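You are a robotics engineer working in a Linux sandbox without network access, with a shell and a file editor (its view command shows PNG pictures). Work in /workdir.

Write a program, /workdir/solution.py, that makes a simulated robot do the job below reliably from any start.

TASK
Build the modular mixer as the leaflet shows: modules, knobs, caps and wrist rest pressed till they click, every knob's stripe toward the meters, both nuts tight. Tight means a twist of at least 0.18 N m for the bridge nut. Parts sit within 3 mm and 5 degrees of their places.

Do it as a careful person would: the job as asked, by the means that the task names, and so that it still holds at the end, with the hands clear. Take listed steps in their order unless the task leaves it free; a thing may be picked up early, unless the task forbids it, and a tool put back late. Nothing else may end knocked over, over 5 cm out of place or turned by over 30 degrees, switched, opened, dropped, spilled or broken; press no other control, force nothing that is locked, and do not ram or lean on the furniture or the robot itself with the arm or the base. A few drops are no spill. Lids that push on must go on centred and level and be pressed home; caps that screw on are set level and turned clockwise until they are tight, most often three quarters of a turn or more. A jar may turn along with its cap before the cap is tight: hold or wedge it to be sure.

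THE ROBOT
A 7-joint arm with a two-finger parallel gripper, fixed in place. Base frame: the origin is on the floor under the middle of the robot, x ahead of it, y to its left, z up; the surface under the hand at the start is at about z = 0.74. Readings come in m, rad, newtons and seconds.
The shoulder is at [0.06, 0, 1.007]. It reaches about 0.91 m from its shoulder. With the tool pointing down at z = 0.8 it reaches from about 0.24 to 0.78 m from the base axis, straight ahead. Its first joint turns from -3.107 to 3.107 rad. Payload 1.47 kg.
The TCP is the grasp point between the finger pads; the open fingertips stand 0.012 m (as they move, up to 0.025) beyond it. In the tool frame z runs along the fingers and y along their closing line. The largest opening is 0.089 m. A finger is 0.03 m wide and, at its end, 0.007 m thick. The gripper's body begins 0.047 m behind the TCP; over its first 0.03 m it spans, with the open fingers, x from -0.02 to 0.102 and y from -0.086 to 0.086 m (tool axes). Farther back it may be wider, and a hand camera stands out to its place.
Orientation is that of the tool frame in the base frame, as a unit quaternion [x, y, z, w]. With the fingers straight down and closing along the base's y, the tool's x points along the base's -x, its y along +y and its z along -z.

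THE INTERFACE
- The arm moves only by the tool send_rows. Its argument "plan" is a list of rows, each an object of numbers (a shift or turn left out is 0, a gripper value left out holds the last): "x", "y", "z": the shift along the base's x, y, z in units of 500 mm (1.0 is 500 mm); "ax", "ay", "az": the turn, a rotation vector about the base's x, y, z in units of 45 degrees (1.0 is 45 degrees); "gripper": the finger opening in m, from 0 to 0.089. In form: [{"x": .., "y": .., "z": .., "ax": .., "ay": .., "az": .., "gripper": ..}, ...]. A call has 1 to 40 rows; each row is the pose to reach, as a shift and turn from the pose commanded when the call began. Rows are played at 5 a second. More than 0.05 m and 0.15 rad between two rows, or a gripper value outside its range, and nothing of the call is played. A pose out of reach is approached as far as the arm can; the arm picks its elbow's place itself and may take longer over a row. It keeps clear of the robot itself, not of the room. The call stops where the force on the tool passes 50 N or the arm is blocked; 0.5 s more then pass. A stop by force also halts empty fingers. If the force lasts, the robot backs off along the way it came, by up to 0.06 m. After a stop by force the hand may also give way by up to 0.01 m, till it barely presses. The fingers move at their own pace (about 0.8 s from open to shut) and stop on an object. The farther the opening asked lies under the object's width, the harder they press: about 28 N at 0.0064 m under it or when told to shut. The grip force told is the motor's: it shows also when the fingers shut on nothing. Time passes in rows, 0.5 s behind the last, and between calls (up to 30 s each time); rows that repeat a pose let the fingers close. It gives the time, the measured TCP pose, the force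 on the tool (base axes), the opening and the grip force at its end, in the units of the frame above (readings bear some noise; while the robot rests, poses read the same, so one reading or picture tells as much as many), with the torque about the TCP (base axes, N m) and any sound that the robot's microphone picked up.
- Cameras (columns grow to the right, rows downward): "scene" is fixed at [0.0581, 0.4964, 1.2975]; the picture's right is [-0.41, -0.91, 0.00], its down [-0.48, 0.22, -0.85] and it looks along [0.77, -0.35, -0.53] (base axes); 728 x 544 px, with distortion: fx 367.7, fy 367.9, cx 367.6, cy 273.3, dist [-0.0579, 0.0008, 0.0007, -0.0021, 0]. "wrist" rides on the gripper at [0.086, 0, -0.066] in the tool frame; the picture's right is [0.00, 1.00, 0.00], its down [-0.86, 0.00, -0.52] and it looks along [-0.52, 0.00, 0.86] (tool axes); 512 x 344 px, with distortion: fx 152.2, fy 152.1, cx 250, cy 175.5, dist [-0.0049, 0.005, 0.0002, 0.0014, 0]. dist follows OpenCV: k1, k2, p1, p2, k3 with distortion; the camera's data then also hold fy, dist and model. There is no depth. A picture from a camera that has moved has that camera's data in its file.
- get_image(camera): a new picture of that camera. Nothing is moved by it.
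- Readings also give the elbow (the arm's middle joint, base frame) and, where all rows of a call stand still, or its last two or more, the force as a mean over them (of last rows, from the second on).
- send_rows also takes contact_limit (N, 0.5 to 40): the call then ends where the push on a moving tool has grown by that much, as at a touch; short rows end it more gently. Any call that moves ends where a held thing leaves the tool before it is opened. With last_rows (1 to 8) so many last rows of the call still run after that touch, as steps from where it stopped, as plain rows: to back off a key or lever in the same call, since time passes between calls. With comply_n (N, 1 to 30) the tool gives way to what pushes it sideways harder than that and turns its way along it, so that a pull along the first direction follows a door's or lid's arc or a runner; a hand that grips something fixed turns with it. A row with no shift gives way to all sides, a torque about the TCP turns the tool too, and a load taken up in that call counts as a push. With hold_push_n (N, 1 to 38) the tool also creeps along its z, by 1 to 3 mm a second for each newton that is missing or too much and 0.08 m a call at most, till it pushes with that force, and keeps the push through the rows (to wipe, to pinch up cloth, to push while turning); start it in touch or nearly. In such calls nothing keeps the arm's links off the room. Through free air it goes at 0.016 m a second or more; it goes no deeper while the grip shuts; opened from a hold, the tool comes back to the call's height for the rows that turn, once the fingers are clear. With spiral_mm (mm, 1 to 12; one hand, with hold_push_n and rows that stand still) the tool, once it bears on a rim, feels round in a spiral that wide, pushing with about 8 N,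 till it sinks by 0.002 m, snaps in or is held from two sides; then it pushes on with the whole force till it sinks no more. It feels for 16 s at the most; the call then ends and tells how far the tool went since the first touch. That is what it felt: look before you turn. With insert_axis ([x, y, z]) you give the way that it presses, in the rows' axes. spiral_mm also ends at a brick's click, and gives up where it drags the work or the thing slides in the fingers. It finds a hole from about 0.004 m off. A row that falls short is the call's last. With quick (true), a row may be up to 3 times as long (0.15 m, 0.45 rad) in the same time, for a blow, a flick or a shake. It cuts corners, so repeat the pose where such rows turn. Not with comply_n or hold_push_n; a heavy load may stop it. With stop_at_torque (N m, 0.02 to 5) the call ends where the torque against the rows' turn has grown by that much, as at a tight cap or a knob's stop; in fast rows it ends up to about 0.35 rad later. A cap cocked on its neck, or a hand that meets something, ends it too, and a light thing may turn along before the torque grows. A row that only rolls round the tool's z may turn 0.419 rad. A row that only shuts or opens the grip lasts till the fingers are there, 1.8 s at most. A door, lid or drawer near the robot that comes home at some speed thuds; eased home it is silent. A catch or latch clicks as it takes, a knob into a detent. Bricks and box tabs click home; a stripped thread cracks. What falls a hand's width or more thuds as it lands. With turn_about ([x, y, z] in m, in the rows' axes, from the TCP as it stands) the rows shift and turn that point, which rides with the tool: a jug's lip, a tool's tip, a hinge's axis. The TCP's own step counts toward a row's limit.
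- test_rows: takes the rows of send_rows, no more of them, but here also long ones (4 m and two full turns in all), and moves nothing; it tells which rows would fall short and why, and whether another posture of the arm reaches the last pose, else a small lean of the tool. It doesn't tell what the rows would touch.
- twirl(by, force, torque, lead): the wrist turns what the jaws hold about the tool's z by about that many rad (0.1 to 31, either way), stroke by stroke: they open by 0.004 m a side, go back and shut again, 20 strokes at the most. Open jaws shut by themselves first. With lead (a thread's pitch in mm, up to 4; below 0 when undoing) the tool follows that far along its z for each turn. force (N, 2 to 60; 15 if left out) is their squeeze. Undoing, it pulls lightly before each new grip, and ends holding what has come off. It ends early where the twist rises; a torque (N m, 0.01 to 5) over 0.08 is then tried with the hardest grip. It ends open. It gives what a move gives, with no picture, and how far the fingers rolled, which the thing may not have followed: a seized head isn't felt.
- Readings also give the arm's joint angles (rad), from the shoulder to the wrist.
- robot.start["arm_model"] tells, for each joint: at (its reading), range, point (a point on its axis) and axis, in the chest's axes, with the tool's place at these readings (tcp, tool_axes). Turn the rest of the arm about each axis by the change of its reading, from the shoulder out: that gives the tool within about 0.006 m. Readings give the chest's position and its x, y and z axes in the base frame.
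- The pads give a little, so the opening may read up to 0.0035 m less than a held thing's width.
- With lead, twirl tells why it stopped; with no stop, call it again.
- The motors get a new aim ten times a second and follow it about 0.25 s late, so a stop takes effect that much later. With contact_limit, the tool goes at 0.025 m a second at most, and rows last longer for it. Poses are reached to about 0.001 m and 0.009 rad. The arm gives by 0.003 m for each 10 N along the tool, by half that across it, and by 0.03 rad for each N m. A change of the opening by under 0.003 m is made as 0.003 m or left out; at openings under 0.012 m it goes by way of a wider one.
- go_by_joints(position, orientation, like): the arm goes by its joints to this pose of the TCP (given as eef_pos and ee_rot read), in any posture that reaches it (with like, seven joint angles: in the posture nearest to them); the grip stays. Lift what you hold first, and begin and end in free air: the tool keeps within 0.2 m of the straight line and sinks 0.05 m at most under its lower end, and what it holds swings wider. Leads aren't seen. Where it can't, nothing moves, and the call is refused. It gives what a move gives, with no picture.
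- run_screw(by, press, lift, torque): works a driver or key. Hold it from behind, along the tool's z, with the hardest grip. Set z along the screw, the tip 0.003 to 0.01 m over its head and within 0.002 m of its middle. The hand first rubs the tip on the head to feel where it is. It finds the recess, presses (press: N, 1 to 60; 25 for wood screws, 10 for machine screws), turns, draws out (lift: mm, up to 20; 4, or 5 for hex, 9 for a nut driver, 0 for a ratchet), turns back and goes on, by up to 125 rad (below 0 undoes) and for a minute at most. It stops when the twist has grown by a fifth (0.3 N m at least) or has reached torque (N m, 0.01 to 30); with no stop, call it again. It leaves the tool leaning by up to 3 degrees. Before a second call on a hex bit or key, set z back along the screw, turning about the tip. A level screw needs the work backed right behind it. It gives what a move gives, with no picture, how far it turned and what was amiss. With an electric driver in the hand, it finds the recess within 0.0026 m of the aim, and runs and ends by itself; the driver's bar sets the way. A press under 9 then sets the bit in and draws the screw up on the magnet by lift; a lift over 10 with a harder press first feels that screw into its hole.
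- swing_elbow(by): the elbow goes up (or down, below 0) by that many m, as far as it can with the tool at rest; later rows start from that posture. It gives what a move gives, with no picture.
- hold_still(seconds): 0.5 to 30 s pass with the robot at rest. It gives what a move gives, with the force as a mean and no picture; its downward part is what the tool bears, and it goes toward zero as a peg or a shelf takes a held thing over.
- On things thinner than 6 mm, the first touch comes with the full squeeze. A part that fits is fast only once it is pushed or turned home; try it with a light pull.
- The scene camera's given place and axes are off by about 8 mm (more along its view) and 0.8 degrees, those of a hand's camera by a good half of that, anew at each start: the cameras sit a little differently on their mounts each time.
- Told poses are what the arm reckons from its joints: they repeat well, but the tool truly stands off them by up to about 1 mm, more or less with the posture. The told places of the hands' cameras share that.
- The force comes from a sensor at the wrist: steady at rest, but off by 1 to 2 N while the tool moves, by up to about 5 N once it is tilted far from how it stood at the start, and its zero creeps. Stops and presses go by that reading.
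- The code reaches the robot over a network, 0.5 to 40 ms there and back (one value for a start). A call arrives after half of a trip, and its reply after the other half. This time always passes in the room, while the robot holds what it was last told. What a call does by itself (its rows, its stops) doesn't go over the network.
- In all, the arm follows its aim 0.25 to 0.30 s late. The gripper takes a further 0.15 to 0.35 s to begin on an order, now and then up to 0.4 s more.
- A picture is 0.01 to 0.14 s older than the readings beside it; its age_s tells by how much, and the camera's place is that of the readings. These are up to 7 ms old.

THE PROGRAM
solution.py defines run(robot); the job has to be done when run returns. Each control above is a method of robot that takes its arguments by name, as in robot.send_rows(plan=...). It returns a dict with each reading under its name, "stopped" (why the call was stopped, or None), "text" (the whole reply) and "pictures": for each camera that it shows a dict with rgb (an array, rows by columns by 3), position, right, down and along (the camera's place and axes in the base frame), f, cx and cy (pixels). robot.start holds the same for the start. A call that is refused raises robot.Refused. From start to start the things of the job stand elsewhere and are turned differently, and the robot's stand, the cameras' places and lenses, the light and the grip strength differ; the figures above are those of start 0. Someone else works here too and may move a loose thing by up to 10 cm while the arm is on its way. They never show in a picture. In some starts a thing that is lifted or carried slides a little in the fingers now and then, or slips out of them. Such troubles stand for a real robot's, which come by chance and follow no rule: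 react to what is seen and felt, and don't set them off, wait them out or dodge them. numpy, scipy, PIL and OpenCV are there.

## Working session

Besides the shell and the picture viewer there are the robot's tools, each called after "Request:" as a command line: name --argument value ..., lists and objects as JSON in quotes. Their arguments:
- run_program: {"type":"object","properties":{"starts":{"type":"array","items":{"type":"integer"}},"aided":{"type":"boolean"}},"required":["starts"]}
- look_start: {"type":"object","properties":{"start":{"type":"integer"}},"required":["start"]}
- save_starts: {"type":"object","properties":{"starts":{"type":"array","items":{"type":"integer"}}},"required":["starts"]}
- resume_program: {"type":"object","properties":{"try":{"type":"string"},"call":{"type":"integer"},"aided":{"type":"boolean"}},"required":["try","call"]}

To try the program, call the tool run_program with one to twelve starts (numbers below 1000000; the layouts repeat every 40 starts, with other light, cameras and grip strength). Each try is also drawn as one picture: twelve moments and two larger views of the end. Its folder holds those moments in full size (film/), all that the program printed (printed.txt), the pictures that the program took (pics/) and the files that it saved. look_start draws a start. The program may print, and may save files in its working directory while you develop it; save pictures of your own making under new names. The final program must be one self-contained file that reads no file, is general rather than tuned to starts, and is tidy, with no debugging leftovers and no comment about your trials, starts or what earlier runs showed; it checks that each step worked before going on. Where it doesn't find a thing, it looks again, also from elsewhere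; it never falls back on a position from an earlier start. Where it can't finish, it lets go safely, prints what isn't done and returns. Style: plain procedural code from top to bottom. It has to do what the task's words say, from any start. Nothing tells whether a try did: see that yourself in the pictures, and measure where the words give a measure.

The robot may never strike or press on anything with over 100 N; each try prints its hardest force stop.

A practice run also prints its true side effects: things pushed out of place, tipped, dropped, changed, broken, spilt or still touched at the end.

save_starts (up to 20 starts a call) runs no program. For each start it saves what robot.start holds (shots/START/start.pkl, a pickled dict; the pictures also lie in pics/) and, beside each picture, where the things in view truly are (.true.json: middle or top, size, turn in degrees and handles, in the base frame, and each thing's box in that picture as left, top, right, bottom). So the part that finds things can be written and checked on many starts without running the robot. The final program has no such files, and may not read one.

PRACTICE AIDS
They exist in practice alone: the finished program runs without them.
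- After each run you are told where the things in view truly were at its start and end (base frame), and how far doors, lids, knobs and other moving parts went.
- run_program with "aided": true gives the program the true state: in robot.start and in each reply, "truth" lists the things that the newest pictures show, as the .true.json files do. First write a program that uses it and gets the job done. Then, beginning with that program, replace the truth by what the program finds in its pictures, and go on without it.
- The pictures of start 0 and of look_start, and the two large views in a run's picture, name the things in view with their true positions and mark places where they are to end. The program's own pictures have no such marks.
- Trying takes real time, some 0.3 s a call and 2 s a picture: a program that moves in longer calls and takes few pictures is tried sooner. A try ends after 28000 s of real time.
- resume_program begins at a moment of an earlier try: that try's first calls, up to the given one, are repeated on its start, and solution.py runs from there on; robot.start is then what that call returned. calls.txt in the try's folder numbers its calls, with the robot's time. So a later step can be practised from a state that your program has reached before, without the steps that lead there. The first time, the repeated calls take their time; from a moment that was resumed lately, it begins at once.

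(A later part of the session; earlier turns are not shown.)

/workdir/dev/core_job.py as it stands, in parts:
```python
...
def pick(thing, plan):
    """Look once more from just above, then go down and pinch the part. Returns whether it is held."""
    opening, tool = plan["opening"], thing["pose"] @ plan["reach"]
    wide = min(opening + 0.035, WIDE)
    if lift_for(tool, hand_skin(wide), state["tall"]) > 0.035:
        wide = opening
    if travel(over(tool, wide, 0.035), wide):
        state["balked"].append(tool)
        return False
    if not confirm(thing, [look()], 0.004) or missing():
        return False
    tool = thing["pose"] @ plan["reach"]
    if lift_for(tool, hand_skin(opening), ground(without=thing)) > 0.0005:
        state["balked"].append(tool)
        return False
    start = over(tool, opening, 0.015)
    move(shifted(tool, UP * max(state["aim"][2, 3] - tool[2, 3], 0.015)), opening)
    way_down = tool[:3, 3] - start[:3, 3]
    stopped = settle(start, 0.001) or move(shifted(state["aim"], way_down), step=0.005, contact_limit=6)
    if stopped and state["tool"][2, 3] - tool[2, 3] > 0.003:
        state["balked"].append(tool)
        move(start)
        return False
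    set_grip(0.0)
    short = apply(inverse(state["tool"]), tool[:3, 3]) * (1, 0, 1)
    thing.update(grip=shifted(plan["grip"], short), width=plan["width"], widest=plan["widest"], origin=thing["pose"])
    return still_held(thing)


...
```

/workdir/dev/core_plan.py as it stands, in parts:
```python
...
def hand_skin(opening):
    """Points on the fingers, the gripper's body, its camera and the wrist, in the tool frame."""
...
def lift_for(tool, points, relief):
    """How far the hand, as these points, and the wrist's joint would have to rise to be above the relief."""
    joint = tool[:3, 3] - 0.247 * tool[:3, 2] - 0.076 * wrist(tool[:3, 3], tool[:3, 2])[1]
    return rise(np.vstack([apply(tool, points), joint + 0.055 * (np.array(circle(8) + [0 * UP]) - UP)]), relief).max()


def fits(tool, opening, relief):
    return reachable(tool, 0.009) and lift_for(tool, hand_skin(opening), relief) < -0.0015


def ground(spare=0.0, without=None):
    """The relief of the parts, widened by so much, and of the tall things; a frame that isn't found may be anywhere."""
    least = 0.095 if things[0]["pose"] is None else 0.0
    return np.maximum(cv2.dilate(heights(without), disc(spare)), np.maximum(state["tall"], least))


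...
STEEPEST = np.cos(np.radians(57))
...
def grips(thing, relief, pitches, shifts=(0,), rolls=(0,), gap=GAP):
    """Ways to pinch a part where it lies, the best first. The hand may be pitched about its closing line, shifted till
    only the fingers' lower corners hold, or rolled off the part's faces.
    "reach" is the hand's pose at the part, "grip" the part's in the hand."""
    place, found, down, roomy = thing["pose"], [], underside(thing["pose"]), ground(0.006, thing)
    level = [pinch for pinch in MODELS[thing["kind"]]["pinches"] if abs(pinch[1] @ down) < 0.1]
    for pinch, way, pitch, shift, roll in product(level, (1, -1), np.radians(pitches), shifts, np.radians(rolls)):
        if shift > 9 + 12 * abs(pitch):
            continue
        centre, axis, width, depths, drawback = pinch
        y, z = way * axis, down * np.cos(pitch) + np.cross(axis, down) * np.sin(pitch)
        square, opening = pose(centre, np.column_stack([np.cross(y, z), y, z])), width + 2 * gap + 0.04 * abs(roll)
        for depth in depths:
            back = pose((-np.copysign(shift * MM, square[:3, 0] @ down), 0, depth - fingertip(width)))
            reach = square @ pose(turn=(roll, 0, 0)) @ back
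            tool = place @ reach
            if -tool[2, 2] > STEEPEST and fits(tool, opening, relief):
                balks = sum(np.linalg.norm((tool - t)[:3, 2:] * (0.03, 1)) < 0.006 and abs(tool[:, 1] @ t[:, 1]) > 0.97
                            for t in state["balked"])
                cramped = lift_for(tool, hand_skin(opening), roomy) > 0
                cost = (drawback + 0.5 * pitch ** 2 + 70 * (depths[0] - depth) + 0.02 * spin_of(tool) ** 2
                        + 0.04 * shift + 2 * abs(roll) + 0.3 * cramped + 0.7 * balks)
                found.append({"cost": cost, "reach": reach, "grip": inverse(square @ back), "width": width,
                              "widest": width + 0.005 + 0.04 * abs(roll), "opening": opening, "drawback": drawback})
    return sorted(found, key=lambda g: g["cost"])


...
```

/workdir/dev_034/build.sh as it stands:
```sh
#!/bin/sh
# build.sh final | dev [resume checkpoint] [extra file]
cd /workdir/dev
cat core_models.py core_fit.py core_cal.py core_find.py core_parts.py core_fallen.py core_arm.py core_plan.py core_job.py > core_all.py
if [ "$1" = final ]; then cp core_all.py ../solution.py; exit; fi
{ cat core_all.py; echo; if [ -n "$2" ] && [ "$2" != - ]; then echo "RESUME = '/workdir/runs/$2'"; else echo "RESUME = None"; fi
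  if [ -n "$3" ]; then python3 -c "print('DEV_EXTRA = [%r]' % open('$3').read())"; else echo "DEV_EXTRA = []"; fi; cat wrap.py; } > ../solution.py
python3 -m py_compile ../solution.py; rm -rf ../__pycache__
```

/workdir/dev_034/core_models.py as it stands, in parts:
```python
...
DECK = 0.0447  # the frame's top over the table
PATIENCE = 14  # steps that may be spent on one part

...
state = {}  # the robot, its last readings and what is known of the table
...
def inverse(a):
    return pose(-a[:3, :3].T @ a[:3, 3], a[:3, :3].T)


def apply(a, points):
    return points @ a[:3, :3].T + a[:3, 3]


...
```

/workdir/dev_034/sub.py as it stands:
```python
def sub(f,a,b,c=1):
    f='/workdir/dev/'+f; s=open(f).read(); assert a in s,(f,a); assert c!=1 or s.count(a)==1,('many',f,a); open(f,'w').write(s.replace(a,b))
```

```bash
cd /workdir/dev; export OMP_NUM_THREADS=1; python3 - <<'E'
exec(open('/workdir/dev/sub.py').read())
sub('core_job.py','''    tool = thing["pose"] @ plan["reach"]
    if lift_for(tool, hand_skin(opening), ground(without=thing)) > 0.0005:
        state["balked"].append(tool)
        return False
''','''    exact, relief = thing["pose"] @ plan["reach"], ground(without=thing)
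    if lift_for(exact, hand_skin(opening), relief) < 0.0005:
        tool = exact
    elif np.linalg.norm((exact - tool)[:3, 3]) > 0.002 or lift_for(tool, hand_skin(opening), relief) > 0.0005:
        state["balked"].append(tool)
        return False
''')
sub('core_job.py','''short = apply(inverse(state["tool"]), tool[:3, 3]) * (1, 0, 1)''','''short = apply(inverse(state["tool"]), exact[:3, 3]) * (1, 0, 1)''')
sub('core_plan.py','''            if -tool[2, 2] > STEEPEST and fits(tool, opening, relief):
                balks = sum(np.linalg.norm((tool - t)[:3, 2:] * (0.03, 1)) < 0.006 and abs(tool[:, 1] @ t[:, 1]) > 0.97
                            for t in state["balked"])
''','''            balks = sum(np.linalg.norm((tool - t)[:3, 2:] * (0.03, 1)) < 0.006 and abs(tool[:, 1] @ t[:, 1]) > 0.97
                        for t in state["balked"])
            if -tool[2, 2] > STEEPEST and balks < 3 and fits(tool, opening, relief):
''')
sub('core_models.py','PATIENCE = 14','PATIENCE = 20')
E
sh build.sh dev; cd ..; python3 dev/lint.py; sed -n 1,140p dev/wrap.py
```

```text
unused top: ['run']


# ======================= development wrapper =======================
import pickle, time, traceback, zlib, copy
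DEV = {'n': 0, 'truth': [], 'snaps': [], 'pic': 0}
def note(*a):
    with open('log.txt', 'a') as f: print(*a, file=f)
def desc(T):
    if T is None: return 'None'
    e = Rotation.from_matrix(T[:3, :3]).as_euler('ZYX', degrees=True)
    return '(%.1f %.1f %.1f|%.1f %.1f %.1f)' % (*(T[:3, 3] * 1000), *e)
def nm(t): return '%s%d.%s' % (t['kind'], [i for i, u in enumerate(things) if u is t][0] if any(u is t for u in things) else -1, t.get('colour'))
def vs_truth(t, P=None):
    P = t['pose'] if P is None else P
    if P is None: return ''
    m = apply(P, MODELS[t['kind']]['middle']); c = [u for u in DEV['truth'] if t['kind'] in u['name']]
    if not c: return ''
    u = min(c, key=lambda u: np.linalg.norm(np.array(u['centre']) - m)); d = (m - u['centre']) * 1e3
    if np.linalg.norm(d) > 30: return ''
    return 'ERR[%.1f %.1f %.1f|%.1f] tilt %s %s' % (*d, np.degrees(wrap(heading(P[:, 0]) - np.radians(u['yaw']))), u['tilt'], u['name'][:4])
SKIP = ('time_s', 'eef_pos', 'ee_rot', 'wrist_force', 'ft_torque', 'width', 'finger_force', 'joint angles', 'elbow', 'chest position', 'chest axes', 'mean force', 'stops so far', 'truth')
class Capped(BaseException): pass
class Spy:
    def __init__(s, r): s.r = r; s.start = r.start; s.Refused = r.Refused
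    def __getattr__(s, name):
        def call(**kw):
            if DEV['n'] > DEV.get('cap', 1000): raise Capped()
            r = getattr(s.r, name)(**kw); DEV['n'] += 1
            tr = r.get('truth')
            if tr: DEV['truth'] = tr['things'] if isinstance(tr, dict) else tr
            if name == 'get_image': return r
            extra = [l[:200 if name != 'twirl' else 400].replace('the force on the tool changed by as much as was asked', 'TOUCH').replace('the commanded pose is now the measured one', '') for l in r['text'].split('\n') if l.split(':')[0] not in SKIP and l.strip() and l[0] not in ' {[}]']
            k = {a: b for a, b in kw.items() if a not in ('plan', 'insert_axis', 'position', 'orientation', 'like')}
            note('  #%d %s%s t%.0f p[%.1f %.1f %.1f] F[%.1f %.1f %.1f] Tz%.2f w%.1f g%.0f j7 %.2f j3 %.1f J%s' % (DEV['n'], len(kw['plan']) if 'plan' in kw else name, k or '', r['time_s'], *(np.array(r['eef_pos']) * 1e3), *r['wrist_force'], r['ft_torque'][2], r['width'] * 1e3, r['finger_force'], r['joint angles'][6], r['joint angles'][2], ','.join('%.1f' % j for j in r['joint angles'][:6])), *extra)
            return r
        return call
def spy(name, after=None, before=None):
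    f = globals()[name]
    def g(*a, **k):
        x = before(*a, **k) if before else None
        t0 = time.process_time(); r = f(*a, **k); DEV['dt'] = time.process_time() - t0
        if after: after(r, x, *a, **k)
        return r
    globals()[name] = g
def snap(r, x):
    r['n'] = DEV['n']; DEV['last'] = r
    with open('snaps.pkl', 'ab') as f:
        pickle.dump({'n': DEV['n'], 'shot': {k: v for k, v in r.items() if k != 'rgb'}, 'png': cv2.imencode('.png', np.uint8(r['rgb']))[1], 'things': copy.deepcopy(things), 'mount': state['mount'], 'table': state.get('table'), 'truth': DEV['truth']}, f)
def checkpoint(*a):
    d = {'state': {k: v for k, v in state.items() if k not in ('robot', 'reply')}, 'things': things, 'n': DEV['n']}
    open('ck%04d.z' % DEV['n'], 'wb').write(zlib.compress(pickle.dumps(d), 1))
def plan_note(r, x, t):
    if not r: note('PLAN none', nm(t)); return
    T = t['pose'] @ r['reach']
    note('PLAN', nm(t), 'cost %.2f w%.0f' % (r['cost'], r['width'] * 1e3), 'tilt %.0f spin %.1f' % (np.degrees(np.arccos(min(1, -T[2, 2]))), spin_of(T)), 'seat ' + desc(r['seat']) if 'seat' in r else 'land %s side %s' % (desc(r['landing']), np.round(r['side'], 1)), '%.1fs' % DEV['dt'])
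def all_things(r, x, *a):
    note('FOUND %.0fs mount %s' % (DEV['dt'], desc(state['mount'])), 'missing', [nm(t) for t in missing()])
    for t, old in zip(things, x):
        if t['pose'] is not None and (old or DEV.get('all')): note('    ', nm(t), desc(t['pose']), vs_truth(t))
spy('look', snap)
spy('advance', None, lambda t: (checkpoint(), note('ADVANCE', nm(t), 'tries', t['tries'], 'call', DEV['n'])))
spy('recover', None, lambda: missing() and (checkpoint(), note('RECOVER', [nm(t) for t in missing()], 'call', DEV['n'])))
spy('plan_next', plan_note)
spy('hunt', all_things, lambda *a: [t['pose'] is None or t['kind'] == 'frame' for t in things])
spy('lose', None, lambda t: (note('LOSE', nm(t), desc(t['pose']), 'call', DEV['n'], 'by', [f.name for f in traceback.extract_stack()[-7:-2] if f.name not in ('g', '<lambda>')]), DEV.setdefault('lost', []).append(t['kind'][:3] + str(DEV['n']))))
spy('fitted', lambda r, x, *a: DEV.update(merit=r['merit']))
spy('confirm', lambda r, x, t, *a: note('confirm @%d' % DEV['n'], nm(t), r, '%.2f' % DEV['merit'], desc(t['pose']), '' if not r else 'moved %.1f' % (1e3 * np.linalg.norm(middle(t) - x)), vs_truth(t)), lambda t, *a: middle(t))
spy('inspect', lambda r, x, t: r and note('inspect', nm(t), desc(t['pose']), vs_truth(t)))
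spy('see_grip', lambda r, x, t, s: note('grip @%d' % DEV['n'], nm(t), '%.2f' % r, 'change', desc(pose((t['grip'] - x)[:3, 3], (t['grip'] @ inverse(x))[:3, :3])), vs_truth(t, s['tool'] @ t['grip'])), lambda t, s: t['grip'].copy())
spy('fit_lying', lambda r, x, t, s, *a: t is things[0] and len(s) == 1 and note('frame @%d %.2f' % (DEV['n'], r), desc(inverse(x) @ t['pose']), vs_truth(t)), lambda t, *a: t['pose'].copy())
spy('above_seat', lambda r, x, *a: (DEV.get('ab') != DEV['n'] and note('      above %.1f' % (r * 1e3)), DEV.update(ab=DEV['n'])))
spy('feed_in', lambda r, x, t, s: (note('FEED', nm(t), r), r or DEV.setdefault('miss', []).append(t['kind'][:3] + str(DEV['n']))))
spy('press_home', lambda r, x, t, s: (note('PRESS', nm(t), r, state['heard']), r or DEV.setdefault('miss', []).append('P' + t['kind'][:3] + str(DEV['n']))))
spy('tamp', lambda r, x, t, *a: note('tamp', nm(t), '%.1f' % (r * 1e3)))
spy('stripe_error', lambda r, x, t, s: note('stripe @%d' % DEV['n'], nm(t), '%.1f' % np.degrees(r), vs_truth(t)))
spy('check_stripes', None, lambda: checkpoint())
spy('plan_clearing', lambda r, x, t: note('CLEAR', r[0] and nm(r[0])))
spy('line_up', lambda r, x, t, s: note('lined', r, '' if not r else desc(inverse(things[0]['pose'] @ s) @ state['tool'] @ t['grip'])))
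real_build = build
def build():
    try: real_build()
    except Exception: note(traceback.format_exc()); raise
for extra in DEV_EXTRA: exec(extra)
real_run, real_first = run, first_look
def first_look():
    if not RESUME: return real_first()
    d = pickle.loads(zlib.decompress(open(RESUME, 'rb').read()))
    state.update(d['state']); things[:] = d['things']; DEV['n'] = d['n']
if RESUME: unwind_real = unwind; unwind = lambda t: unwind_real(t) if 'top' in state else None
def run(robot):
    t0 = time.time()
    try: real_run(Spy(robot))
    except Capped: note('CAPPED'); print('CAPPED')
    except Exception: note(traceback.format_exc()); print(traceback.format_exc()[-500:])
    print('calls', DEV['n'], 'lost', *DEV.get('lost', [])[:5], 'miss', *DEV.get('miss', [])[:5])
```

```bash
cd /workdir; export OMP_NUM_THREADS=1; timeout 500 python3 dev/st.py 60 2 new 2>&1 | tail; cp -r dev dev_036
```

```text
50 274 knob (724.1 -55.6 740.0 | 30.7 0.0 0.0) r 0.726 gap 0.044 noplan
{'ok0': 59, 'noplan': 1}
```

Request:
run_program --starts '[290,293,294,295,296,297,298,299,300,301,302,303]'

```text
start 290: the program ran to its end; ended at 1320 s after 485 calls; force stops 0; side effects: none; picture: runs/036_start290/film.png
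truly, at the start (base frame, m): mixer frame middle [0.447, 0.016, 0.783], turned -90.0 degrees; meter bridge middle [0.613, -0.254, 0.755], turned -177.0 degrees; microphone module middle [0.472, 0.361, 0.768], turned -89.0 degrees; guitar module middle [0.429, 0.174, 0.768], turned -89.0 degrees; line module middle [0.433, 0.512, 0.761], turned 28.0 degrees; master module middle [0.427, 0.272, 0.768], turned -106.0 degrees; push-on knob middle [0.448, -0.229, 0.749], turned -38.0 degrees; push-on knob middle [0.35, -0.476, 0.749], turned 18.0 degrees; push-on knob middle [0.457, -0.304, 0.749], turned -62.0 degrees; push-on knob middle [0.439, -0.369, 0.749], turned -85.0 degrees; push-on knob middle [0.405, -0.138, 0.749], turned 46.0 degrees; push-on knob middle [0.615, -0.102, 0.749], turned 69.0 degrees; push-on knob middle [0.554, -0.203, 0.749], turned -29.0 degrees; push-on knob middle [0.249, -0.01, 0.749], turned 49.0 degrees; fader cap middle [0.321, -0.192, 0.748], turned -71.0 degrees; fader cap middle [0.284, -0.12, 0.748], turned -173.0 degrees
truly, at the end (base frame, m): mixer frame middle [0.448, 0.016, 0.783], turned -90.0 degrees; meter bridge middle [0.551, 0.016, 0.8], turned -90.0 degrees; microphone module middle [0.445, 0.082, 0.776], turned -90.0 degrees; guitar module middle [0.445, 0.038, 0.776], turned -90.0 degrees; line module middle [0.445, -0.006, 0.776], turned -90.0 degrees; master module middle [0.445, -0.05, 0.776], turned -90.0 degrees; push-on knob middle [0.507, -0.05, 0.795], turned -91.0 degrees; push-on knob middle [0.507, 0.082, 0.795], turned -90.0 degrees; push-on knob middle [0.507, -0.006, 0.795], turned -90.0 degrees; push-on knob middle [0.507, 0.038, 0.795], turned -89.0 degrees; push-on knob middle [0.473, -0.05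, 0.795], turned -90.0 degrees; push-on knob middle [0.473, -0.006, 0.795], turned -90.0 degrees; push-on knob middle [0.473, 0.038, 0.795], turned -90.0 degrees; push-on knob middle [0.473, 0.082, 0.795], turned -90.0 degrees; fader cap middle [0.387, -0.05, 0.793], turned -91.0 degrees; fader cap middle [0.387, 0.082, 0.793], turned -91.0 degrees
The mixer is built.
calls 485 lost miss

start 293: the program ran to its end; ended at 1372 s after 521 calls; force stops 0; side effects: none; picture: runs/036_start293/film.png
truly, at the start (base frame, m): mixer frame middle [0.623, 0.026, 0.783], turned -90.0 degrees; meter bridge middle [0.779, -0.332, 0.755], turned 18.0 degrees; microphone module middle [0.752, 0.414, 0.761], turned -27.0 degrees; guitar module middle [0.638, 0.19, 0.768], turned -93.0 degrees; line module middle [0.555, 0.404, 0.761], turned -59.0 degrees; master module middle [0.545, 0.256, 0.768], turned -91.0 degrees; push-on knob middle [0.399, -0.009, 0.749], turned 18.0 degrees; push-on knob middle [0.636, -0.132, 0.749], turned -86.0 degrees; push-on knob middle [0.732, -0.147, 0.749], turned -131.0 degrees; push-on knob middle [0.472, -0.278, 0.749], turned -61.0 degrees; push-on knob middle [0.566, -0.202, 0.749], turned 65.0 degrees; push-on knob middle [0.623, -0.221, 0.749], turned -177.0 degrees; push-on knob middle [0.434, -0.388, 0.749], turned -166.0 degrees; push-on knob middle [0.491, -0.386, 0.749], turned -14.0 degrees; fader cap middle [0.444, -0.13, 0.748], turned 107.0 degrees; fader cap middle [0.447, -0.053, 0.748], turned -109.0 degrees
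truly, at the end (base frame, m): mixer frame middle [0.623, 0.026, 0.783], turned -90.0 degrees; meter bridge middle [0.726, 0.026, 0.8], turned -90.0 degrees; microphone module middle [0.62, 0.092, 0.776], turned -90.0 degrees; guitar module middle [0.62, 0.048, 0.776], turned -90.0 degrees; line module middle [0.62, 0.004, 0.776], turned -90.0 degrees; master module middle [0.62, -0.04, 0.776], turned -90.0 degrees; push-on knob middle [0.682, 0.004, 0.795], turned -90.0 degrees; push-on knob middle [0.682, -0.04, 0.795], turned -90.0 degrees; push-on knob middle [0.682, 0.092, 0.795], turned -90.0 degrees; push-on knob middle [0.682, 0.048, 0.795], turned -89.0 degrees; push-on knob middle [0.648, -0.04, 0.795], turned -89.0 degrees; push-on knob middle [0.648, 0.092, 0.795], turned -90.0 degrees; push-on knob middle [0.648, 0.048, 0.795], turned -90.0 degrees; push-on knob middle [0.648, 0.004, 0.795], turned -90.0 degrees; fader cap middle [0.562, 0.004, 0.793], turned 90.0 degrees; fader cap middle [0.562, 0.092, 0.793], turned -89.0 degrees
The mixer is built.
calls 521 lost kno161 nut486 miss

start 294: the program ran to its end; ended at 1433 s after 510 calls; force stops 0; side effects: none; picture: runs/036_start294/film.png
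truly, at the start (base frame, m): mixer frame middle [0.467, -0.015, 0.783], turned 8.0 degrees; meter bridge middle [0.639, -0.302, 0.755], turned -96.0 degrees; microphone module middle [0.633, 0.363, 0.768], turned -90.0 degrees; guitar module middle [0.564, 0.176, 0.768], turned -86.0 degrees; line module middle [0.507, 0.536, 0.761], turned 47.0 degrees; master module middle [0.569, 0.274, 0.761], turned -86.0 degrees; push-on knob middle [0.684, -0.131, 0.749], turned 168.0 degrees; push-on knob middle [0.489, -0.287, 0.749], turned -166.0 degrees; push-on knob middle [0.378, -0.419, 0.749], turned -135.0 degrees; push-on knob middle [0.382, -0.315, 0.749], turned -20.0 degrees; push-on knob middle [0.566, -0.24, 0.749], turned 103.0 degrees; push-on knob middle [0.519, -0.488, 0.749], turned 178.0 degrees; push-on knob middle [0.437, -0.404, 0.749], turned 22.0 degrees; push-on knob middle [0.586, -0.459, 0.749], turned 64.0 degrees; fader cap middle [0.717, -0.212, 0.748], turned 171.0 degrees; fader cap middle [0.427, -0.342, 0.748], turned 39.0 degrees
truly, at the end (base frame, m): mixer frame middle [0.467, -0.015, 0.783], turned 9.0 degrees; meter bridge middle [0.453, 0.087, 0.8], turned 8.0 degrees; microphone module middle [0.403, -0.027, 0.776], turned 9.0 degrees; guitar module middle [0.446, -0.021, 0.776], turned 8.0 degrees; line module middle [0.49, -0.014, 0.776], turned 9.0 degrees; master module middle [0.533, -0.007, 0.776], turned 9.0 degrees; push-on knob middle [0.524, 0.054, 0.795], turned 10.0 degrees; push-on knob middle [0.48, 0.047, 0.795], turned 9.0 degrees; push-on knob middle [0.393, 0.034, 0.795], turned 8.0 degrees; push-on knob middle [0.437, 0.041, 0.795], turned 8.0 degrees; push-on knob middle [0.529, 0.02, 0.795], turned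 10.0 degrees; push-on knob middle [0.398, 0.001, 0.795], turned 8.0 degrees; push-on knob middle [0.485, 0.014, 0.795], turned 8.0 degrees; push-on knob middle [0.442, 0.007, 0.795], turned 9.0 degrees; fader cap middle [0.454, -0.078, 0.793], turned -171.0 degrees; fader cap middle [0.498, -0.071, 0.793], turned 9.0 degrees
The mixer is built.
calls 510 lost cap363 miss

start 295: the program ran to its end; ended at 1432 s after 507 calls; force stops 0; side effects: none; picture: runs/036_start295/film.png
truly, at the start (base frame, m): mixer frame middle [0.529, 0.058, 0.783], turned -88.0 degrees; meter bridge middle [0.697, -0.163, 0.755], turned -91.0 degrees; microphone module middle [0.602, 0.379, 0.768], turned -89.0 degrees; guitar module middle [0.531, 0.24, 0.768], turned -92.0 degrees; line module middle [0.566, 0.516, 0.761], turned -96.0 degrees; master module middle [0.627, 0.309, 0.761], turned -91.0 degrees; push-on knob middle [0.508, -0.092, 0.749], turned 158.0 degrees; push-on knob middle [0.501, -0.176, 0.749], turned -66.0 degrees; push-on knob middle [0.584, -0.28, 0.749], turned -125.0 degrees; push-on knob middle [0.358, -0.062, 0.749], turned -43.0 degrees; push-on knob middle [0.704, -0.335, 0.749], turned -38.0 degrees; push-on knob middle [0.35, -0.287, 0.749], turned 54.0 degrees; push-on knob middle [0.611, -0.499, 0.749], turned -90.0 degrees; push-on knob middle [0.532, -0.379, 0.749], turned 74.0 degrees; fader cap middle [0.366, -0.382, 0.748], turned 159.0 degrees; fader cap middle [0.421, -0.25, 0.748], turned -81.0 degrees
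truly, at the end (base frame, m): mixer frame middle [0.529, 0.058, 0.783], turned -88.0 degrees; meter bridge middle [0.632, 0.063, 0.8], turned -88.0 degrees; microphone module middle [0.524, 0.124, 0.776], turned -88.0 degrees; guitar module middle [0.525, 0.08, 0.776], turned -88.0 degrees; line module middle [0.527, 0.036, 0.776], turned -88.0 degrees; master module middle [0.529, -0.008, 0.776], turned -88.0 degrees; push-on knob middle [0.586, 0.127, 0.795], turned -86.0 degrees; push-on knob middle [0.589, 0.038, 0.795], turned -87.0 degrees; push-on knob middle [0.587, 0.082, 0.795], turned -89.0 degrees; push-on knob middle [0.591, -0.006, 0.795], turned -88.0 degrees; push-on knob middle [0.557, -0.007, 0.795], turned -86.0 degrees; push-on knob middle [0.552, 0.125, 0.795], turned -87.0 degrees; push-on knob middle [0.555, 0.037, 0.795], turned -87.0 degrees; push-on knob middle [0.553, 0.081, 0.795], turned -88.0 degrees; fader cap middle [0.467, 0.078, 0.793], turned -87.0 degrees; fader cap middle [0.469, 0.034, 0.793], turned -87.0 degrees
The mixer is built.
calls 507 lost miss

start 296: the program ran to its end; ended at 1349 s after 489 calls; force stops 0; side effects: none; picture: runs/036_start296/film.png
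truly, at the start (base frame, m): mixer frame middle [0.534, 0.036, 0.783], turned 92.0 degrees; meter bridge middle [0.727, -0.313, 0.755], turned -178.0 degrees; microphone module middle [0.577, 0.334, 0.768], turned -83.0 degrees; guitar module middle [0.312, 0.026, 0.761], turned 6.0 degrees; line module middle [0.553, 0.474, 0.761], turned 73.0 degrees; master module middle [0.484, 0.222, 0.768], turned -85.0 degrees; push-on knob middle [0.328, -0.193, 0.749], turned 34.0 degrees; push-on knob middle [0.423, -0.321, 0.749], turned -82.0 degrees; push-on knob middle [0.449, -0.138, 0.749], turned -69.0 degrees; push-on knob middle [0.476, -0.335, 0.749], turned 45.0 degrees; push-on knob middle [0.377, 0.028, 0.749], turned -128.0 degrees; push-on knob middle [0.607, -0.124, 0.749], turned 18.0 degrees; push-on knob middle [0.372, -0.421, 0.749], turned -49.0 degrees; push-on knob middle [0.324, -0.129, 0.749], turned 81.0 degrees; fader cap middle [0.524, -0.176, 0.748], turned -73.0 degrees; fader cap middle [0.431, -0.447, 0.748], turned -68.0 degrees
truly, at the end (base frame, m): mixer frame middle [0.533, 0.036, 0.783], turned 92.0 degrees; meter bridge middle [0.431, 0.031, 0.8], turned 92.0 degrees; microphone module middle [0.538, -0.03, 0.776], turned 92.0 degrees; guitar module middle [0.537, 0.014, 0.776], turned 92.0 degrees; line module middle [0.535, 0.058, 0.776], turned 92.0 degrees; master module middle [0.533, 0.102, 0.776], turned 92.0 degrees; push-on knob middle [0.473, 0.056, 0.795], turned 91.0 degrees; push-on knob middle [0.475, 0.012, 0.795], turned 92.0 degrees; push-on knob middle [0.471, 0.1, 0.795], turned 92.0 degrees; push-on knob middle [0.476, -0.033, 0.795], turned 92.0 degrees; push-on knob middle [0.51, -0.031, 0.795], turned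 92.0 degrees; push-on knob middle [0.505, 0.101, 0.795], turned 92.0 degrees; push-on knob middle [0.507, 0.057, 0.795], turned 92.0 degrees; push-on knob middle [0.509, 0.013, 0.795], turned 92.0 degrees; fader cap middle [0.596, -0.028, 0.793], turned -87.0 degrees; fader cap middle [0.593, 0.06, 0.793], turned -87.0 degrees
The mixer is built.
calls 489 lost miss

start 297: the program ran to its end; ended at 1331 s after 495 calls; force stops 0; side effects: none; picture: runs/036_start297/film.png
truly, at the start (base frame, m): mixer frame middle [0.528, 0.0, 0.783], turned -90.0 degrees; meter bridge middle [0.633, -0.3, 0.755], turned -92.0 degrees; microphone module middle [0.548, 0.341, 0.768], turned -85.0 degrees; guitar module middle [0.565, 0.172, 0.761], turned 95.0 degrees; line module middle [0.574, 0.466, 0.761], turned 84.0 degrees; master module middle [0.555, 0.26, 0.768], turned -90.0 degrees; push-on knob middle [0.702, -0.117, 0.749], turned 138.0 degrees; push-on knob middle [0.688, -0.169, 0.749], turned -33.0 degrees; push-on knob middle [0.725, -0.348, 0.749], turned 55.0 degrees; push-on knob middle [0.361, -0.198, 0.749], turned -10.0 degrees; push-on knob middle [0.351, -0.064, 0.749], turned -162.0 degrees; push-on knob middle [0.508, -0.242, 0.749], turned 123.0 degrees; push-on knob middle [0.349, -0.438, 0.749], turned -71.0 degrees; push-on knob middle [0.398, -0.235, 0.749], turned 11.0 degrees; fader cap middle [0.698, -0.059, 0.748], turned 68.0 degrees; fader cap middle [0.465, -0.42, 0.748], turned 127.0 degrees
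truly, at the end (base frame, m): mixer frame middle [0.528, 0.0, 0.783], turned -90.0 degrees; meter bridge middle [0.631, 0.0, 0.8], turned -90.0 degrees; microphone module middle [0.525, 0.066, 0.776], turned -90.0 degrees; guitar module middle [0.525, 0.022, 0.776], turned -90.0 degrees; line module middle [0.525, -0.022, 0.776], turned -90.0 degrees; master module middle [0.525, -0.066, 0.776], turned -90.0 degrees; push-on knob middle [0.587, 0.066, 0.795], turned -90.0 degrees; push-on knob middle [0.587, 0.022, 0.795], turned -90.0 degrees; push-on knob middle [0.587, -0.022, 0.795], turned -91.0 degrees; push-on knob middle [0.587, -0.066, 0.795], turned -90.0 degrees; push-on knob middle [0.553, 0.066, 0.795], turned -91.0 degrees; push-on knob middle [0.553, 0.022, 0.795], turned -91.0 degrees; push-on knob middle [0.553, -0.022, 0.795], turned -90.0 degrees; push-on knob middle [0.553, -0.066, 0.795], turned -90.0 degrees; fader cap middle [0.467, -0.022, 0.793], turned 90.0 degrees; fader cap middle [0.467, -0.066, 0.793], turned 91.0 degrees
The mixer is built.
calls 495 lost miss

start 298: the program ran to its end; ended at 1323 s after 494 calls; force stops 0; side effects: none; picture: runs/036_start298/film.png
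truly, at the start (base frame, m): mixer frame middle [0.538, 0.098, 0.783], turned -91.0 degrees; meter bridge middle [0.667, -0.145, 0.755], turned -69.0 degrees; microphone module middle [0.633, 0.57, 0.761], turned -167.0 degrees; guitar module middle [0.563, 0.267, 0.768], turned -88.0 degrees; line module middle [0.512, 0.589, 0.761], turned 165.0 degrees; master module middle [0.541, 0.356, 0.768], turned -85.0 degrees; push-on knob middle [0.391, -0.228, 0.749], turned -55.0 degrees; push-on knob middle [0.43, -0.14, 0.749], turned 103.0 degrees; push-on knob middle [0.426, -0.417, 0.749], turned -58.0 degrees; push-on knob middle [0.353, 0.058, 0.749], turned 61.0 degrees; push-on knob middle [0.464, -0.269, 0.749], turned 91.0 degrees; push-on knob middle [0.443, -0.33, 0.749], turned -57.0 degrees; push-on knob middle [0.557, -0.179, 0.749], turned -129.0 degrees; push-on knob middle [0.352, -0.101, 0.749], turned -90.0 degrees; fader cap middle [0.598, -0.377, 0.748], turned -63.0 degrees; fader cap middle [0.463, -0.066, 0.748], turned -71.0 degrees
truly, at the end (base frame, m): mixer frame middle [0.538, 0.098, 0.783], turned -91.0 degrees; meter bridge middle [0.641, 0.097, 0.8], turned -91.0 degrees; microphone module middle [0.537, 0.164, 0.776], turned -91.0 degrees; guitar module middle [0.536, 0.12, 0.776], turned -91.0 degrees; line module middle [0.535, 0.076, 0.776], turned -91.0 degrees; master module middle [0.533, 0.033, 0.776], turned -91.0 degrees; push-on knob middle [0.597, 0.075, 0.795], turned -91.0 degrees; push-on knob middle [0.599, 0.163, 0.795], turned -92.0 degrees; push-on knob middle [0.598, 0.119, 0.795], turned -91.0 degrees; push-on knob middle [0.595, 0.031, 0.795], turned -91.0 degrees; push-on knob middle [0.564, 0.12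, 0.795], turned -92.0 degrees; push-on knob middle [0.563, 0.076, 0.795], turned -91.0 degrees; push-on knob middle [0.565, 0.164, 0.795], turned -91.0 degrees; push-on knob middle [0.561, 0.032, 0.795], turned -91.0 degrees; fader cap middle [0.478, 0.122, 0.793], turned -91.0 degrees; fader cap middle [0.477, 0.078, 0.793], turned -90.0 degrees
The mixer is built.
calls 494 lost miss

start 299: the program ran to its end; ended at 1687 s after 616 calls; force stops 0; side effects: none; picture: runs/036_start299/film.png
truly, at the start (base frame, m): mixer frame middle [0.628, -0.006, 0.783], turned 6.0 degrees; meter bridge middle [0.597, -0.264, 0.755], turned -93.0 degrees; microphone module middle [0.622, 0.341, 0.761], turned -89.0 degrees; guitar module middle [0.616, 0.199, 0.761], turned 90.0 degrees; line module middle [0.58, 0.526, 0.761], turned -60.0 degrees; master module middle [0.604, 0.263, 0.768], turned -89.0 degrees; push-on knob middle [0.674, -0.271, 0.749], turned -3.0 degrees; push-on knob middle [0.57, -0.411, 0.749], turned 164.0 degrees; push-on knob middle [0.504, -0.349, 0.749], turned 116.0 degrees; push-on knob middle [0.456, -0.107, 0.749], turned 30.0 degrees; push-on knob middle [0.417, -0.203, 0.749], turned -137.0 degrees; push-on knob middle [0.802, -0.157, 0.749], turned -34.0 degrees; push-on knob middle [0.816, -0.216, 0.749], turned 86.0 degrees; push-on knob middle [0.553, -0.509, 0.749], turned 137.0 degrees; fader cap middle [0.672, -0.38, 0.748], turned 74.0 degrees; fader cap middle [0.459, -0.26, 0.748], turned -23.0 degrees
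truly, at the end (base frame, m): mixer frame middle [0.628, -0.006, 0.783], turned 6.0 degrees; meter bridge middle [0.618, 0.097, 0.8], turned 6.0 degrees; microphone module middle [0.563, -0.015, 0.776], turned 6.0 degrees; guitar module middle [0.607, -0.01, 0.776], turned 6.0 degrees; line module middle [0.651, -0.006, 0.776], turned 6.0 degrees; master module middle [0.694, -0.001, 0.776], turned 6.0 degrees; push-on knob middle [0.644, 0.056, 0.795], turned 5.0 degrees; push-on knob middle [0.557, 0.047, 0.795], turned 5.0 degrees; push-on knob middle [0.601, 0.051, 0.795], turned 5.0 degrees; push-on knob middle [0.688, 0.06, 0.795], turned 6.0 degrees; push-on knob middle [0.691, 0.027, 0.795], turned 6.0 degrees; push-on knob middle [0.604, 0.017, 0.795], turned 6.0 degrees; push-on knob middle [0.56, 0.013, 0.795], turned 6.0 degrees; push-on knob middle [0.648, 0.022, 0.795], turned 5.0 degrees; fader cap middle [0.657, -0.063, 0.793], turned -174.0 degrees; fader cap middle [0.701, -0.059, 0.793], turned 7.0 degrees
solution.py:2071: UserWarning: Gimbal lock detected. Setting third angle to zero since it is not possible to uniquely determine all angles.
  if after: after(r, x, *a, **k)
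solution.py:2069: UserWarning: Gimbal lock detected. Setting third angle to zero since it is not possible to uniquely determine all angles.
  x = before(*a, **k) if before else None
The mixer is built.
calls 616 lost cap333 cap452 cap466 miss Pcap444

start 300: the program ran to its end; ended at 1342 s after 472 calls; force stops 0; side effects: none; picture: runs/036_start300/film.png
truly, at the start (base frame, m): mixer frame middle [0.537, 0.008, 0.783], turned 92.0 degrees; meter bridge middle [0.637, -0.278, 0.755], turned 7.0 degrees; microphone module middle [0.488, 0.343, 0.768], turned -94.0 degrees; guitar module middle [0.499, 0.195, 0.768], turned -87.0 degrees; line module middle [0.612, 0.503, 0.761], turned -24.0 degrees; master module middle [0.495, 0.262, 0.768], turned -88.0 degrees; push-on knob middle [0.309, 0.004, 0.749], turned -128.0 degrees; push-on knob middle [0.566, -0.489, 0.749], turned 115.0 degrees; push-on knob middle [0.314, -0.438, 0.749], turned -5.0 degrees; push-on knob middle [0.482, -0.443, 0.749], turned 42.0 degrees; push-on knob middle [0.487, -0.234, 0.749], turned 49.0 degrees; push-on knob middle [0.491, -0.492, 0.749], turned 10.0 degrees; push-on knob middle [0.549, -0.154, 0.749], turned -89.0 degrees; push-on knob middle [0.468, -0.28, 0.749], turned -46.0 degrees; fader cap middle [0.382, -0.278, 0.748], turned -163.0 degrees; fader cap middle [0.31, -0.289, 0.748], turned 174.0 degrees
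truly, at the end (base frame, m): mixer frame middle [0.537, 0.008, 0.783], turned 92.0 degrees; meter bridge middle [0.435, 0.005, 0.8], turned 92.0 degrees; microphone module middle [0.541, -0.058, 0.776], turned 92.0 degrees; guitar module middle [0.54, -0.014, 0.776], turned 92.0 degrees; line module middle [0.538, 0.03, 0.776], turned 92.0 degrees; master module middle [0.537, 0.074, 0.776], turned 92.0 degrees; push-on knob middle [0.479, -0.06, 0.795], turned 93.0 degrees; push-on knob middle [0.478, -0.016, 0.795], turned 92.0 degrees; push-on knob middle [0.476, 0.028, 0.795], turned 91.0 degrees; push-on knob middle [0.475, 0.073, 0.795], turned 92.0 degrees; push-on knob middle [0.51, 0.029, 0.795], turned 93.0 degrees; push-on knob middle [0.512, -0.015, 0.795], turned 91.0 degrees; push-on knob middle [0.509, 0.073, 0.795], turned 92.0 degrees; push-on knob middle [0.513, -0.059, 0.795], turned 92.0 degrees; fader cap middle [0.595, 0.076, 0.793], turned -88.0 degrees; fader cap middle [0.596, 0.032, 0.793], turned -88.0 degrees
The mixer is built.
calls 472 lost mod60 miss

start 301: the program ran to its end; ended at 1416 s after 506 calls; force stops 0; side effects: none; picture: runs/036_start301/film.png
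truly, at the start (base frame, m): mixer frame middle [0.474, 0.009, 0.783], turned -96.0 degrees; meter bridge middle [0.616, -0.323, 0.755], turned 74.0 degrees; microphone module middle [0.491, 0.338, 0.768], turned -88.0 degrees; guitar module middle [0.484, 0.185, 0.768], turned -86.0 degrees; line module middle [0.542, 0.496, 0.761], turned -127.0 degrees; master module middle [0.485, 0.262, 0.768], turned -93.0 degrees; push-on knob middle [0.381, -0.276, 0.749], turned 105.0 degrees; push-on knob middle [0.295, -0.462, 0.749], turned 78.0 degrees; push-on knob middle [0.423, -0.3, 0.749], turned -104.0 degrees; push-on knob middle [0.32, -0.381, 0.749], turned 161.0 degrees; push-on knob middle [0.291, -0.326, 0.749], turned 102.0 degrees; push-on knob middle [0.698, -0.068, 0.749], turned 137.0 degrees; push-on knob middle [0.437, -0.169, 0.749], turned 111.0 degrees; push-on knob middle [0.526, -0.273, 0.749], turned 86.0 degrees; fader cap middle [0.382, -0.21, 0.748], turned 153.0 degrees; fader cap middle [0.653, -0.461, 0.748], turned 99.0 degrees
truly, at the end (base frame, m): mixer frame middle [0.475, 0.009, 0.783], turned -96.0 degrees; meter bridge middle [0.577, -0.003, 0.8], turned -96.0 degrees; microphone module middle [0.48, 0.075, 0.776], turned -97.0 degrees; guitar module middle [0.475, 0.031, 0.776], turned -96.0 degrees; line module middle [0.47, -0.013, 0.776], turned -96.0 degrees; master module middle [0.465, -0.057, 0.776], turned -97.0 degrees; push-on knob middle [0.541, 0.067, 0.795], turned -96.0 degrees; push-on knob middle [0.531, -0.02, 0.795], turned -96.0 degrees; push-on knob middle [0.526, -0.064, 0.795], turned -96.0 degrees; push-on knob middle [0.536, 0.024, 0.795], turned -97.0 degrees; push-on knob middle [0.497, -0.016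, 0.795], turned -97.0 degrees; push-on knob middle [0.493, -0.06, 0.795], turned -97.0 degrees; push-on knob middle [0.507, 0.071, 0.795], turned -96.0 degrees; push-on knob middle [0.502, 0.028, 0.795], turned -96.0 degrees; fader cap middle [0.417, 0.037, 0.793], turned -97.0 degrees; fader cap middle [0.412, -0.007, 0.793], turned 84.0 degrees
The mixer is built.
calls 506 lost mod56 mod125 miss

start 302: the program ran to its end; ended at 1442 s after 519 calls; force stops 0; side effects: none; picture: runs/036_start302/film.png
truly, at the start (base frame, m): mixer frame middle [0.574, 0.107, 0.783], turned -99.0 degrees; meter bridge middle [0.707, -0.324, 0.755], turned -92.0 degrees; microphone module middle [0.642, 0.461, 0.761], turned -102.0 degrees; guitar module middle [0.56, 0.291, 0.768], turned -85.0 degrees; line module middle [0.489, 0.616, 0.761], turned -132.0 degrees; master module middle [0.58, 0.37, 0.768], turned -86.0 degrees; push-on knob middle [0.407, -0.326, 0.749], turned 53.0 degrees; push-on knob middle [0.348, -0.282, 0.749], turned 58.0 degrees; push-on knob middle [0.573, -0.166, 0.749], turned 22.0 degrees; push-on knob middle [0.424, -0.419, 0.749], turned 112.0 degrees; push-on knob middle [0.623, -0.113, 0.749], turned -153.0 degrees; push-on knob middle [0.683, -0.105, 0.749], turned -26.0 degrees; push-on knob middle [0.402, -0.199, 0.749], turned 149.0 degrees; push-on knob middle [0.469, -0.229, 0.749], turned 160.0 degrees; fader cap middle [0.411, -0.122, 0.748], turned -135.0 degrees; fader cap middle [0.469, -0.125, 0.748], turned 17.0 degrees
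truly, at the end (base frame, m): mixer frame middle [0.575, 0.107, 0.783], turned -99.0 degrees; meter bridge middle [0.676, 0.091, 0.8], turned -99.0 degrees; microphone module middle [0.583, 0.173, 0.776], turned -99.0 degrees; guitar module middle [0.576, 0.13, 0.776], turned -99.0 degrees; line module middle [0.569, 0.086, 0.776], turned -99.0 degrees; master module middle [0.561, 0.043, 0.776], turned -99.0 degrees; push-on knob middle [0.637, 0.119, 0.795], turned -99.0 degrees; push-on knob middle [0.644, 0.163, 0.796], turned -99.0 degrees; push-on knob middle [0.623, 0.033, 0.795], turned -99.0 degrees; push-on knob middle [0.63, 0.076, 0.795], turned -100.0 degrees; push-on knob middle [0.611, 0.168, 0.796], turned -99.0 degrees; push-on knob middle [0.589, 0.038, 0.795], turned -99.0 degrees; push-on knob middle [0.603, 0.125, 0.795], turned -99.0 degrees; push-on knob middle [0.596, 0.082, 0.795], turned -98.0 degrees; fader cap middle [0.518, 0.139, 0.793], turned -100.0 degrees; fader cap middle [0.511, 0.095, 0.793], turned 81.0 degrees
The mixer is built.
calls 519 lost miss

start 303: the program ran to its end; ended at 1354 s after 510 calls; force stops 0; side effects: none; picture: runs/036_start303/film.png
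truly, at the start (base frame, m): mixer frame middle [0.427, -0.05, 0.783], turned -90.0 degrees; meter bridge middle [0.531, -0.366, 0.755], turned -89.0 degrees; microphone module middle [0.433, 0.281, 0.768], turned -95.0 degrees; guitar module middle [0.376, 0.13, 0.761], turned 96.0 degrees; line module middle [0.537, 0.447, 0.761], turned 135.0 degrees; master module middle [0.474, 0.211, 0.768], turned -88.0 degrees; push-on knob middle [0.479, -0.439, 0.749], turned 122.0 degrees; push-on knob middle [0.272, -0.188, 0.749], turned -68.0 degrees; push-on knob middle [0.609, -0.212, 0.749], turned 45.0 degrees; push-on knob middle [0.369, -0.465, 0.749], turned -116.0 degrees; push-on knob middle [0.453, -0.335, 0.749], turned 76.0 degrees; push-on knob middle [0.314, -0.22, 0.749], turned 84.0 degrees; push-on knob middle [0.525, -0.226, 0.749], turned -126.0 degrees; push-on knob middle [0.608, -0.123, 0.749], turned -136.0 degrees; fader cap middle [0.391, -0.236, 0.748], turned 178.0 degrees; fader cap middle [0.263, -0.44, 0.748], turned 68.0 degrees
truly, at the end (base frame, m): mixer frame middle [0.428, -0.05, 0.783], turned -90.0 degrees; meter bridge middle [0.531, -0.049, 0.8], turned -90.0 degrees; microphone module middle [0.425, 0.016, 0.776], turned -90.0 degrees; guitar module middle [0.425, -0.028, 0.776], turned -90.0 degrees; line module middle [0.425, -0.072, 0.776], turned -90.0 degrees; master module middle [0.425, -0.116, 0.776], turned -90.0 degrees; push-on knob middle [0.487, 0.016, 0.795], turned -90.0 degrees; push-on knob middle [0.487, -0.116, 0.795], turned -90.0 degrees; push-on knob middle [0.487, -0.072, 0.795], turned -92.0 degrees; push-on knob middle [0.487, -0.028, 0.795], turned -90.0 degrees; push-on knob middle [0.453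, -0.072, 0.795], turned -90.0 degrees; push-on knob middle [0.453, 0.016, 0.795], turned -90.0 degrees; push-on knob middle [0.453, -0.028, 0.795], turned -90.0 degrees; push-on knob middle [0.453, -0.116, 0.795], turned -89.0 degrees; fader cap middle [0.367, 0.016, 0.793], turned -90.0 degrees; fader cap middle [0.367, -0.116, 0.793], turned 92.0 degrees
The mixer is built.
calls 510 lost kno258 miss
```

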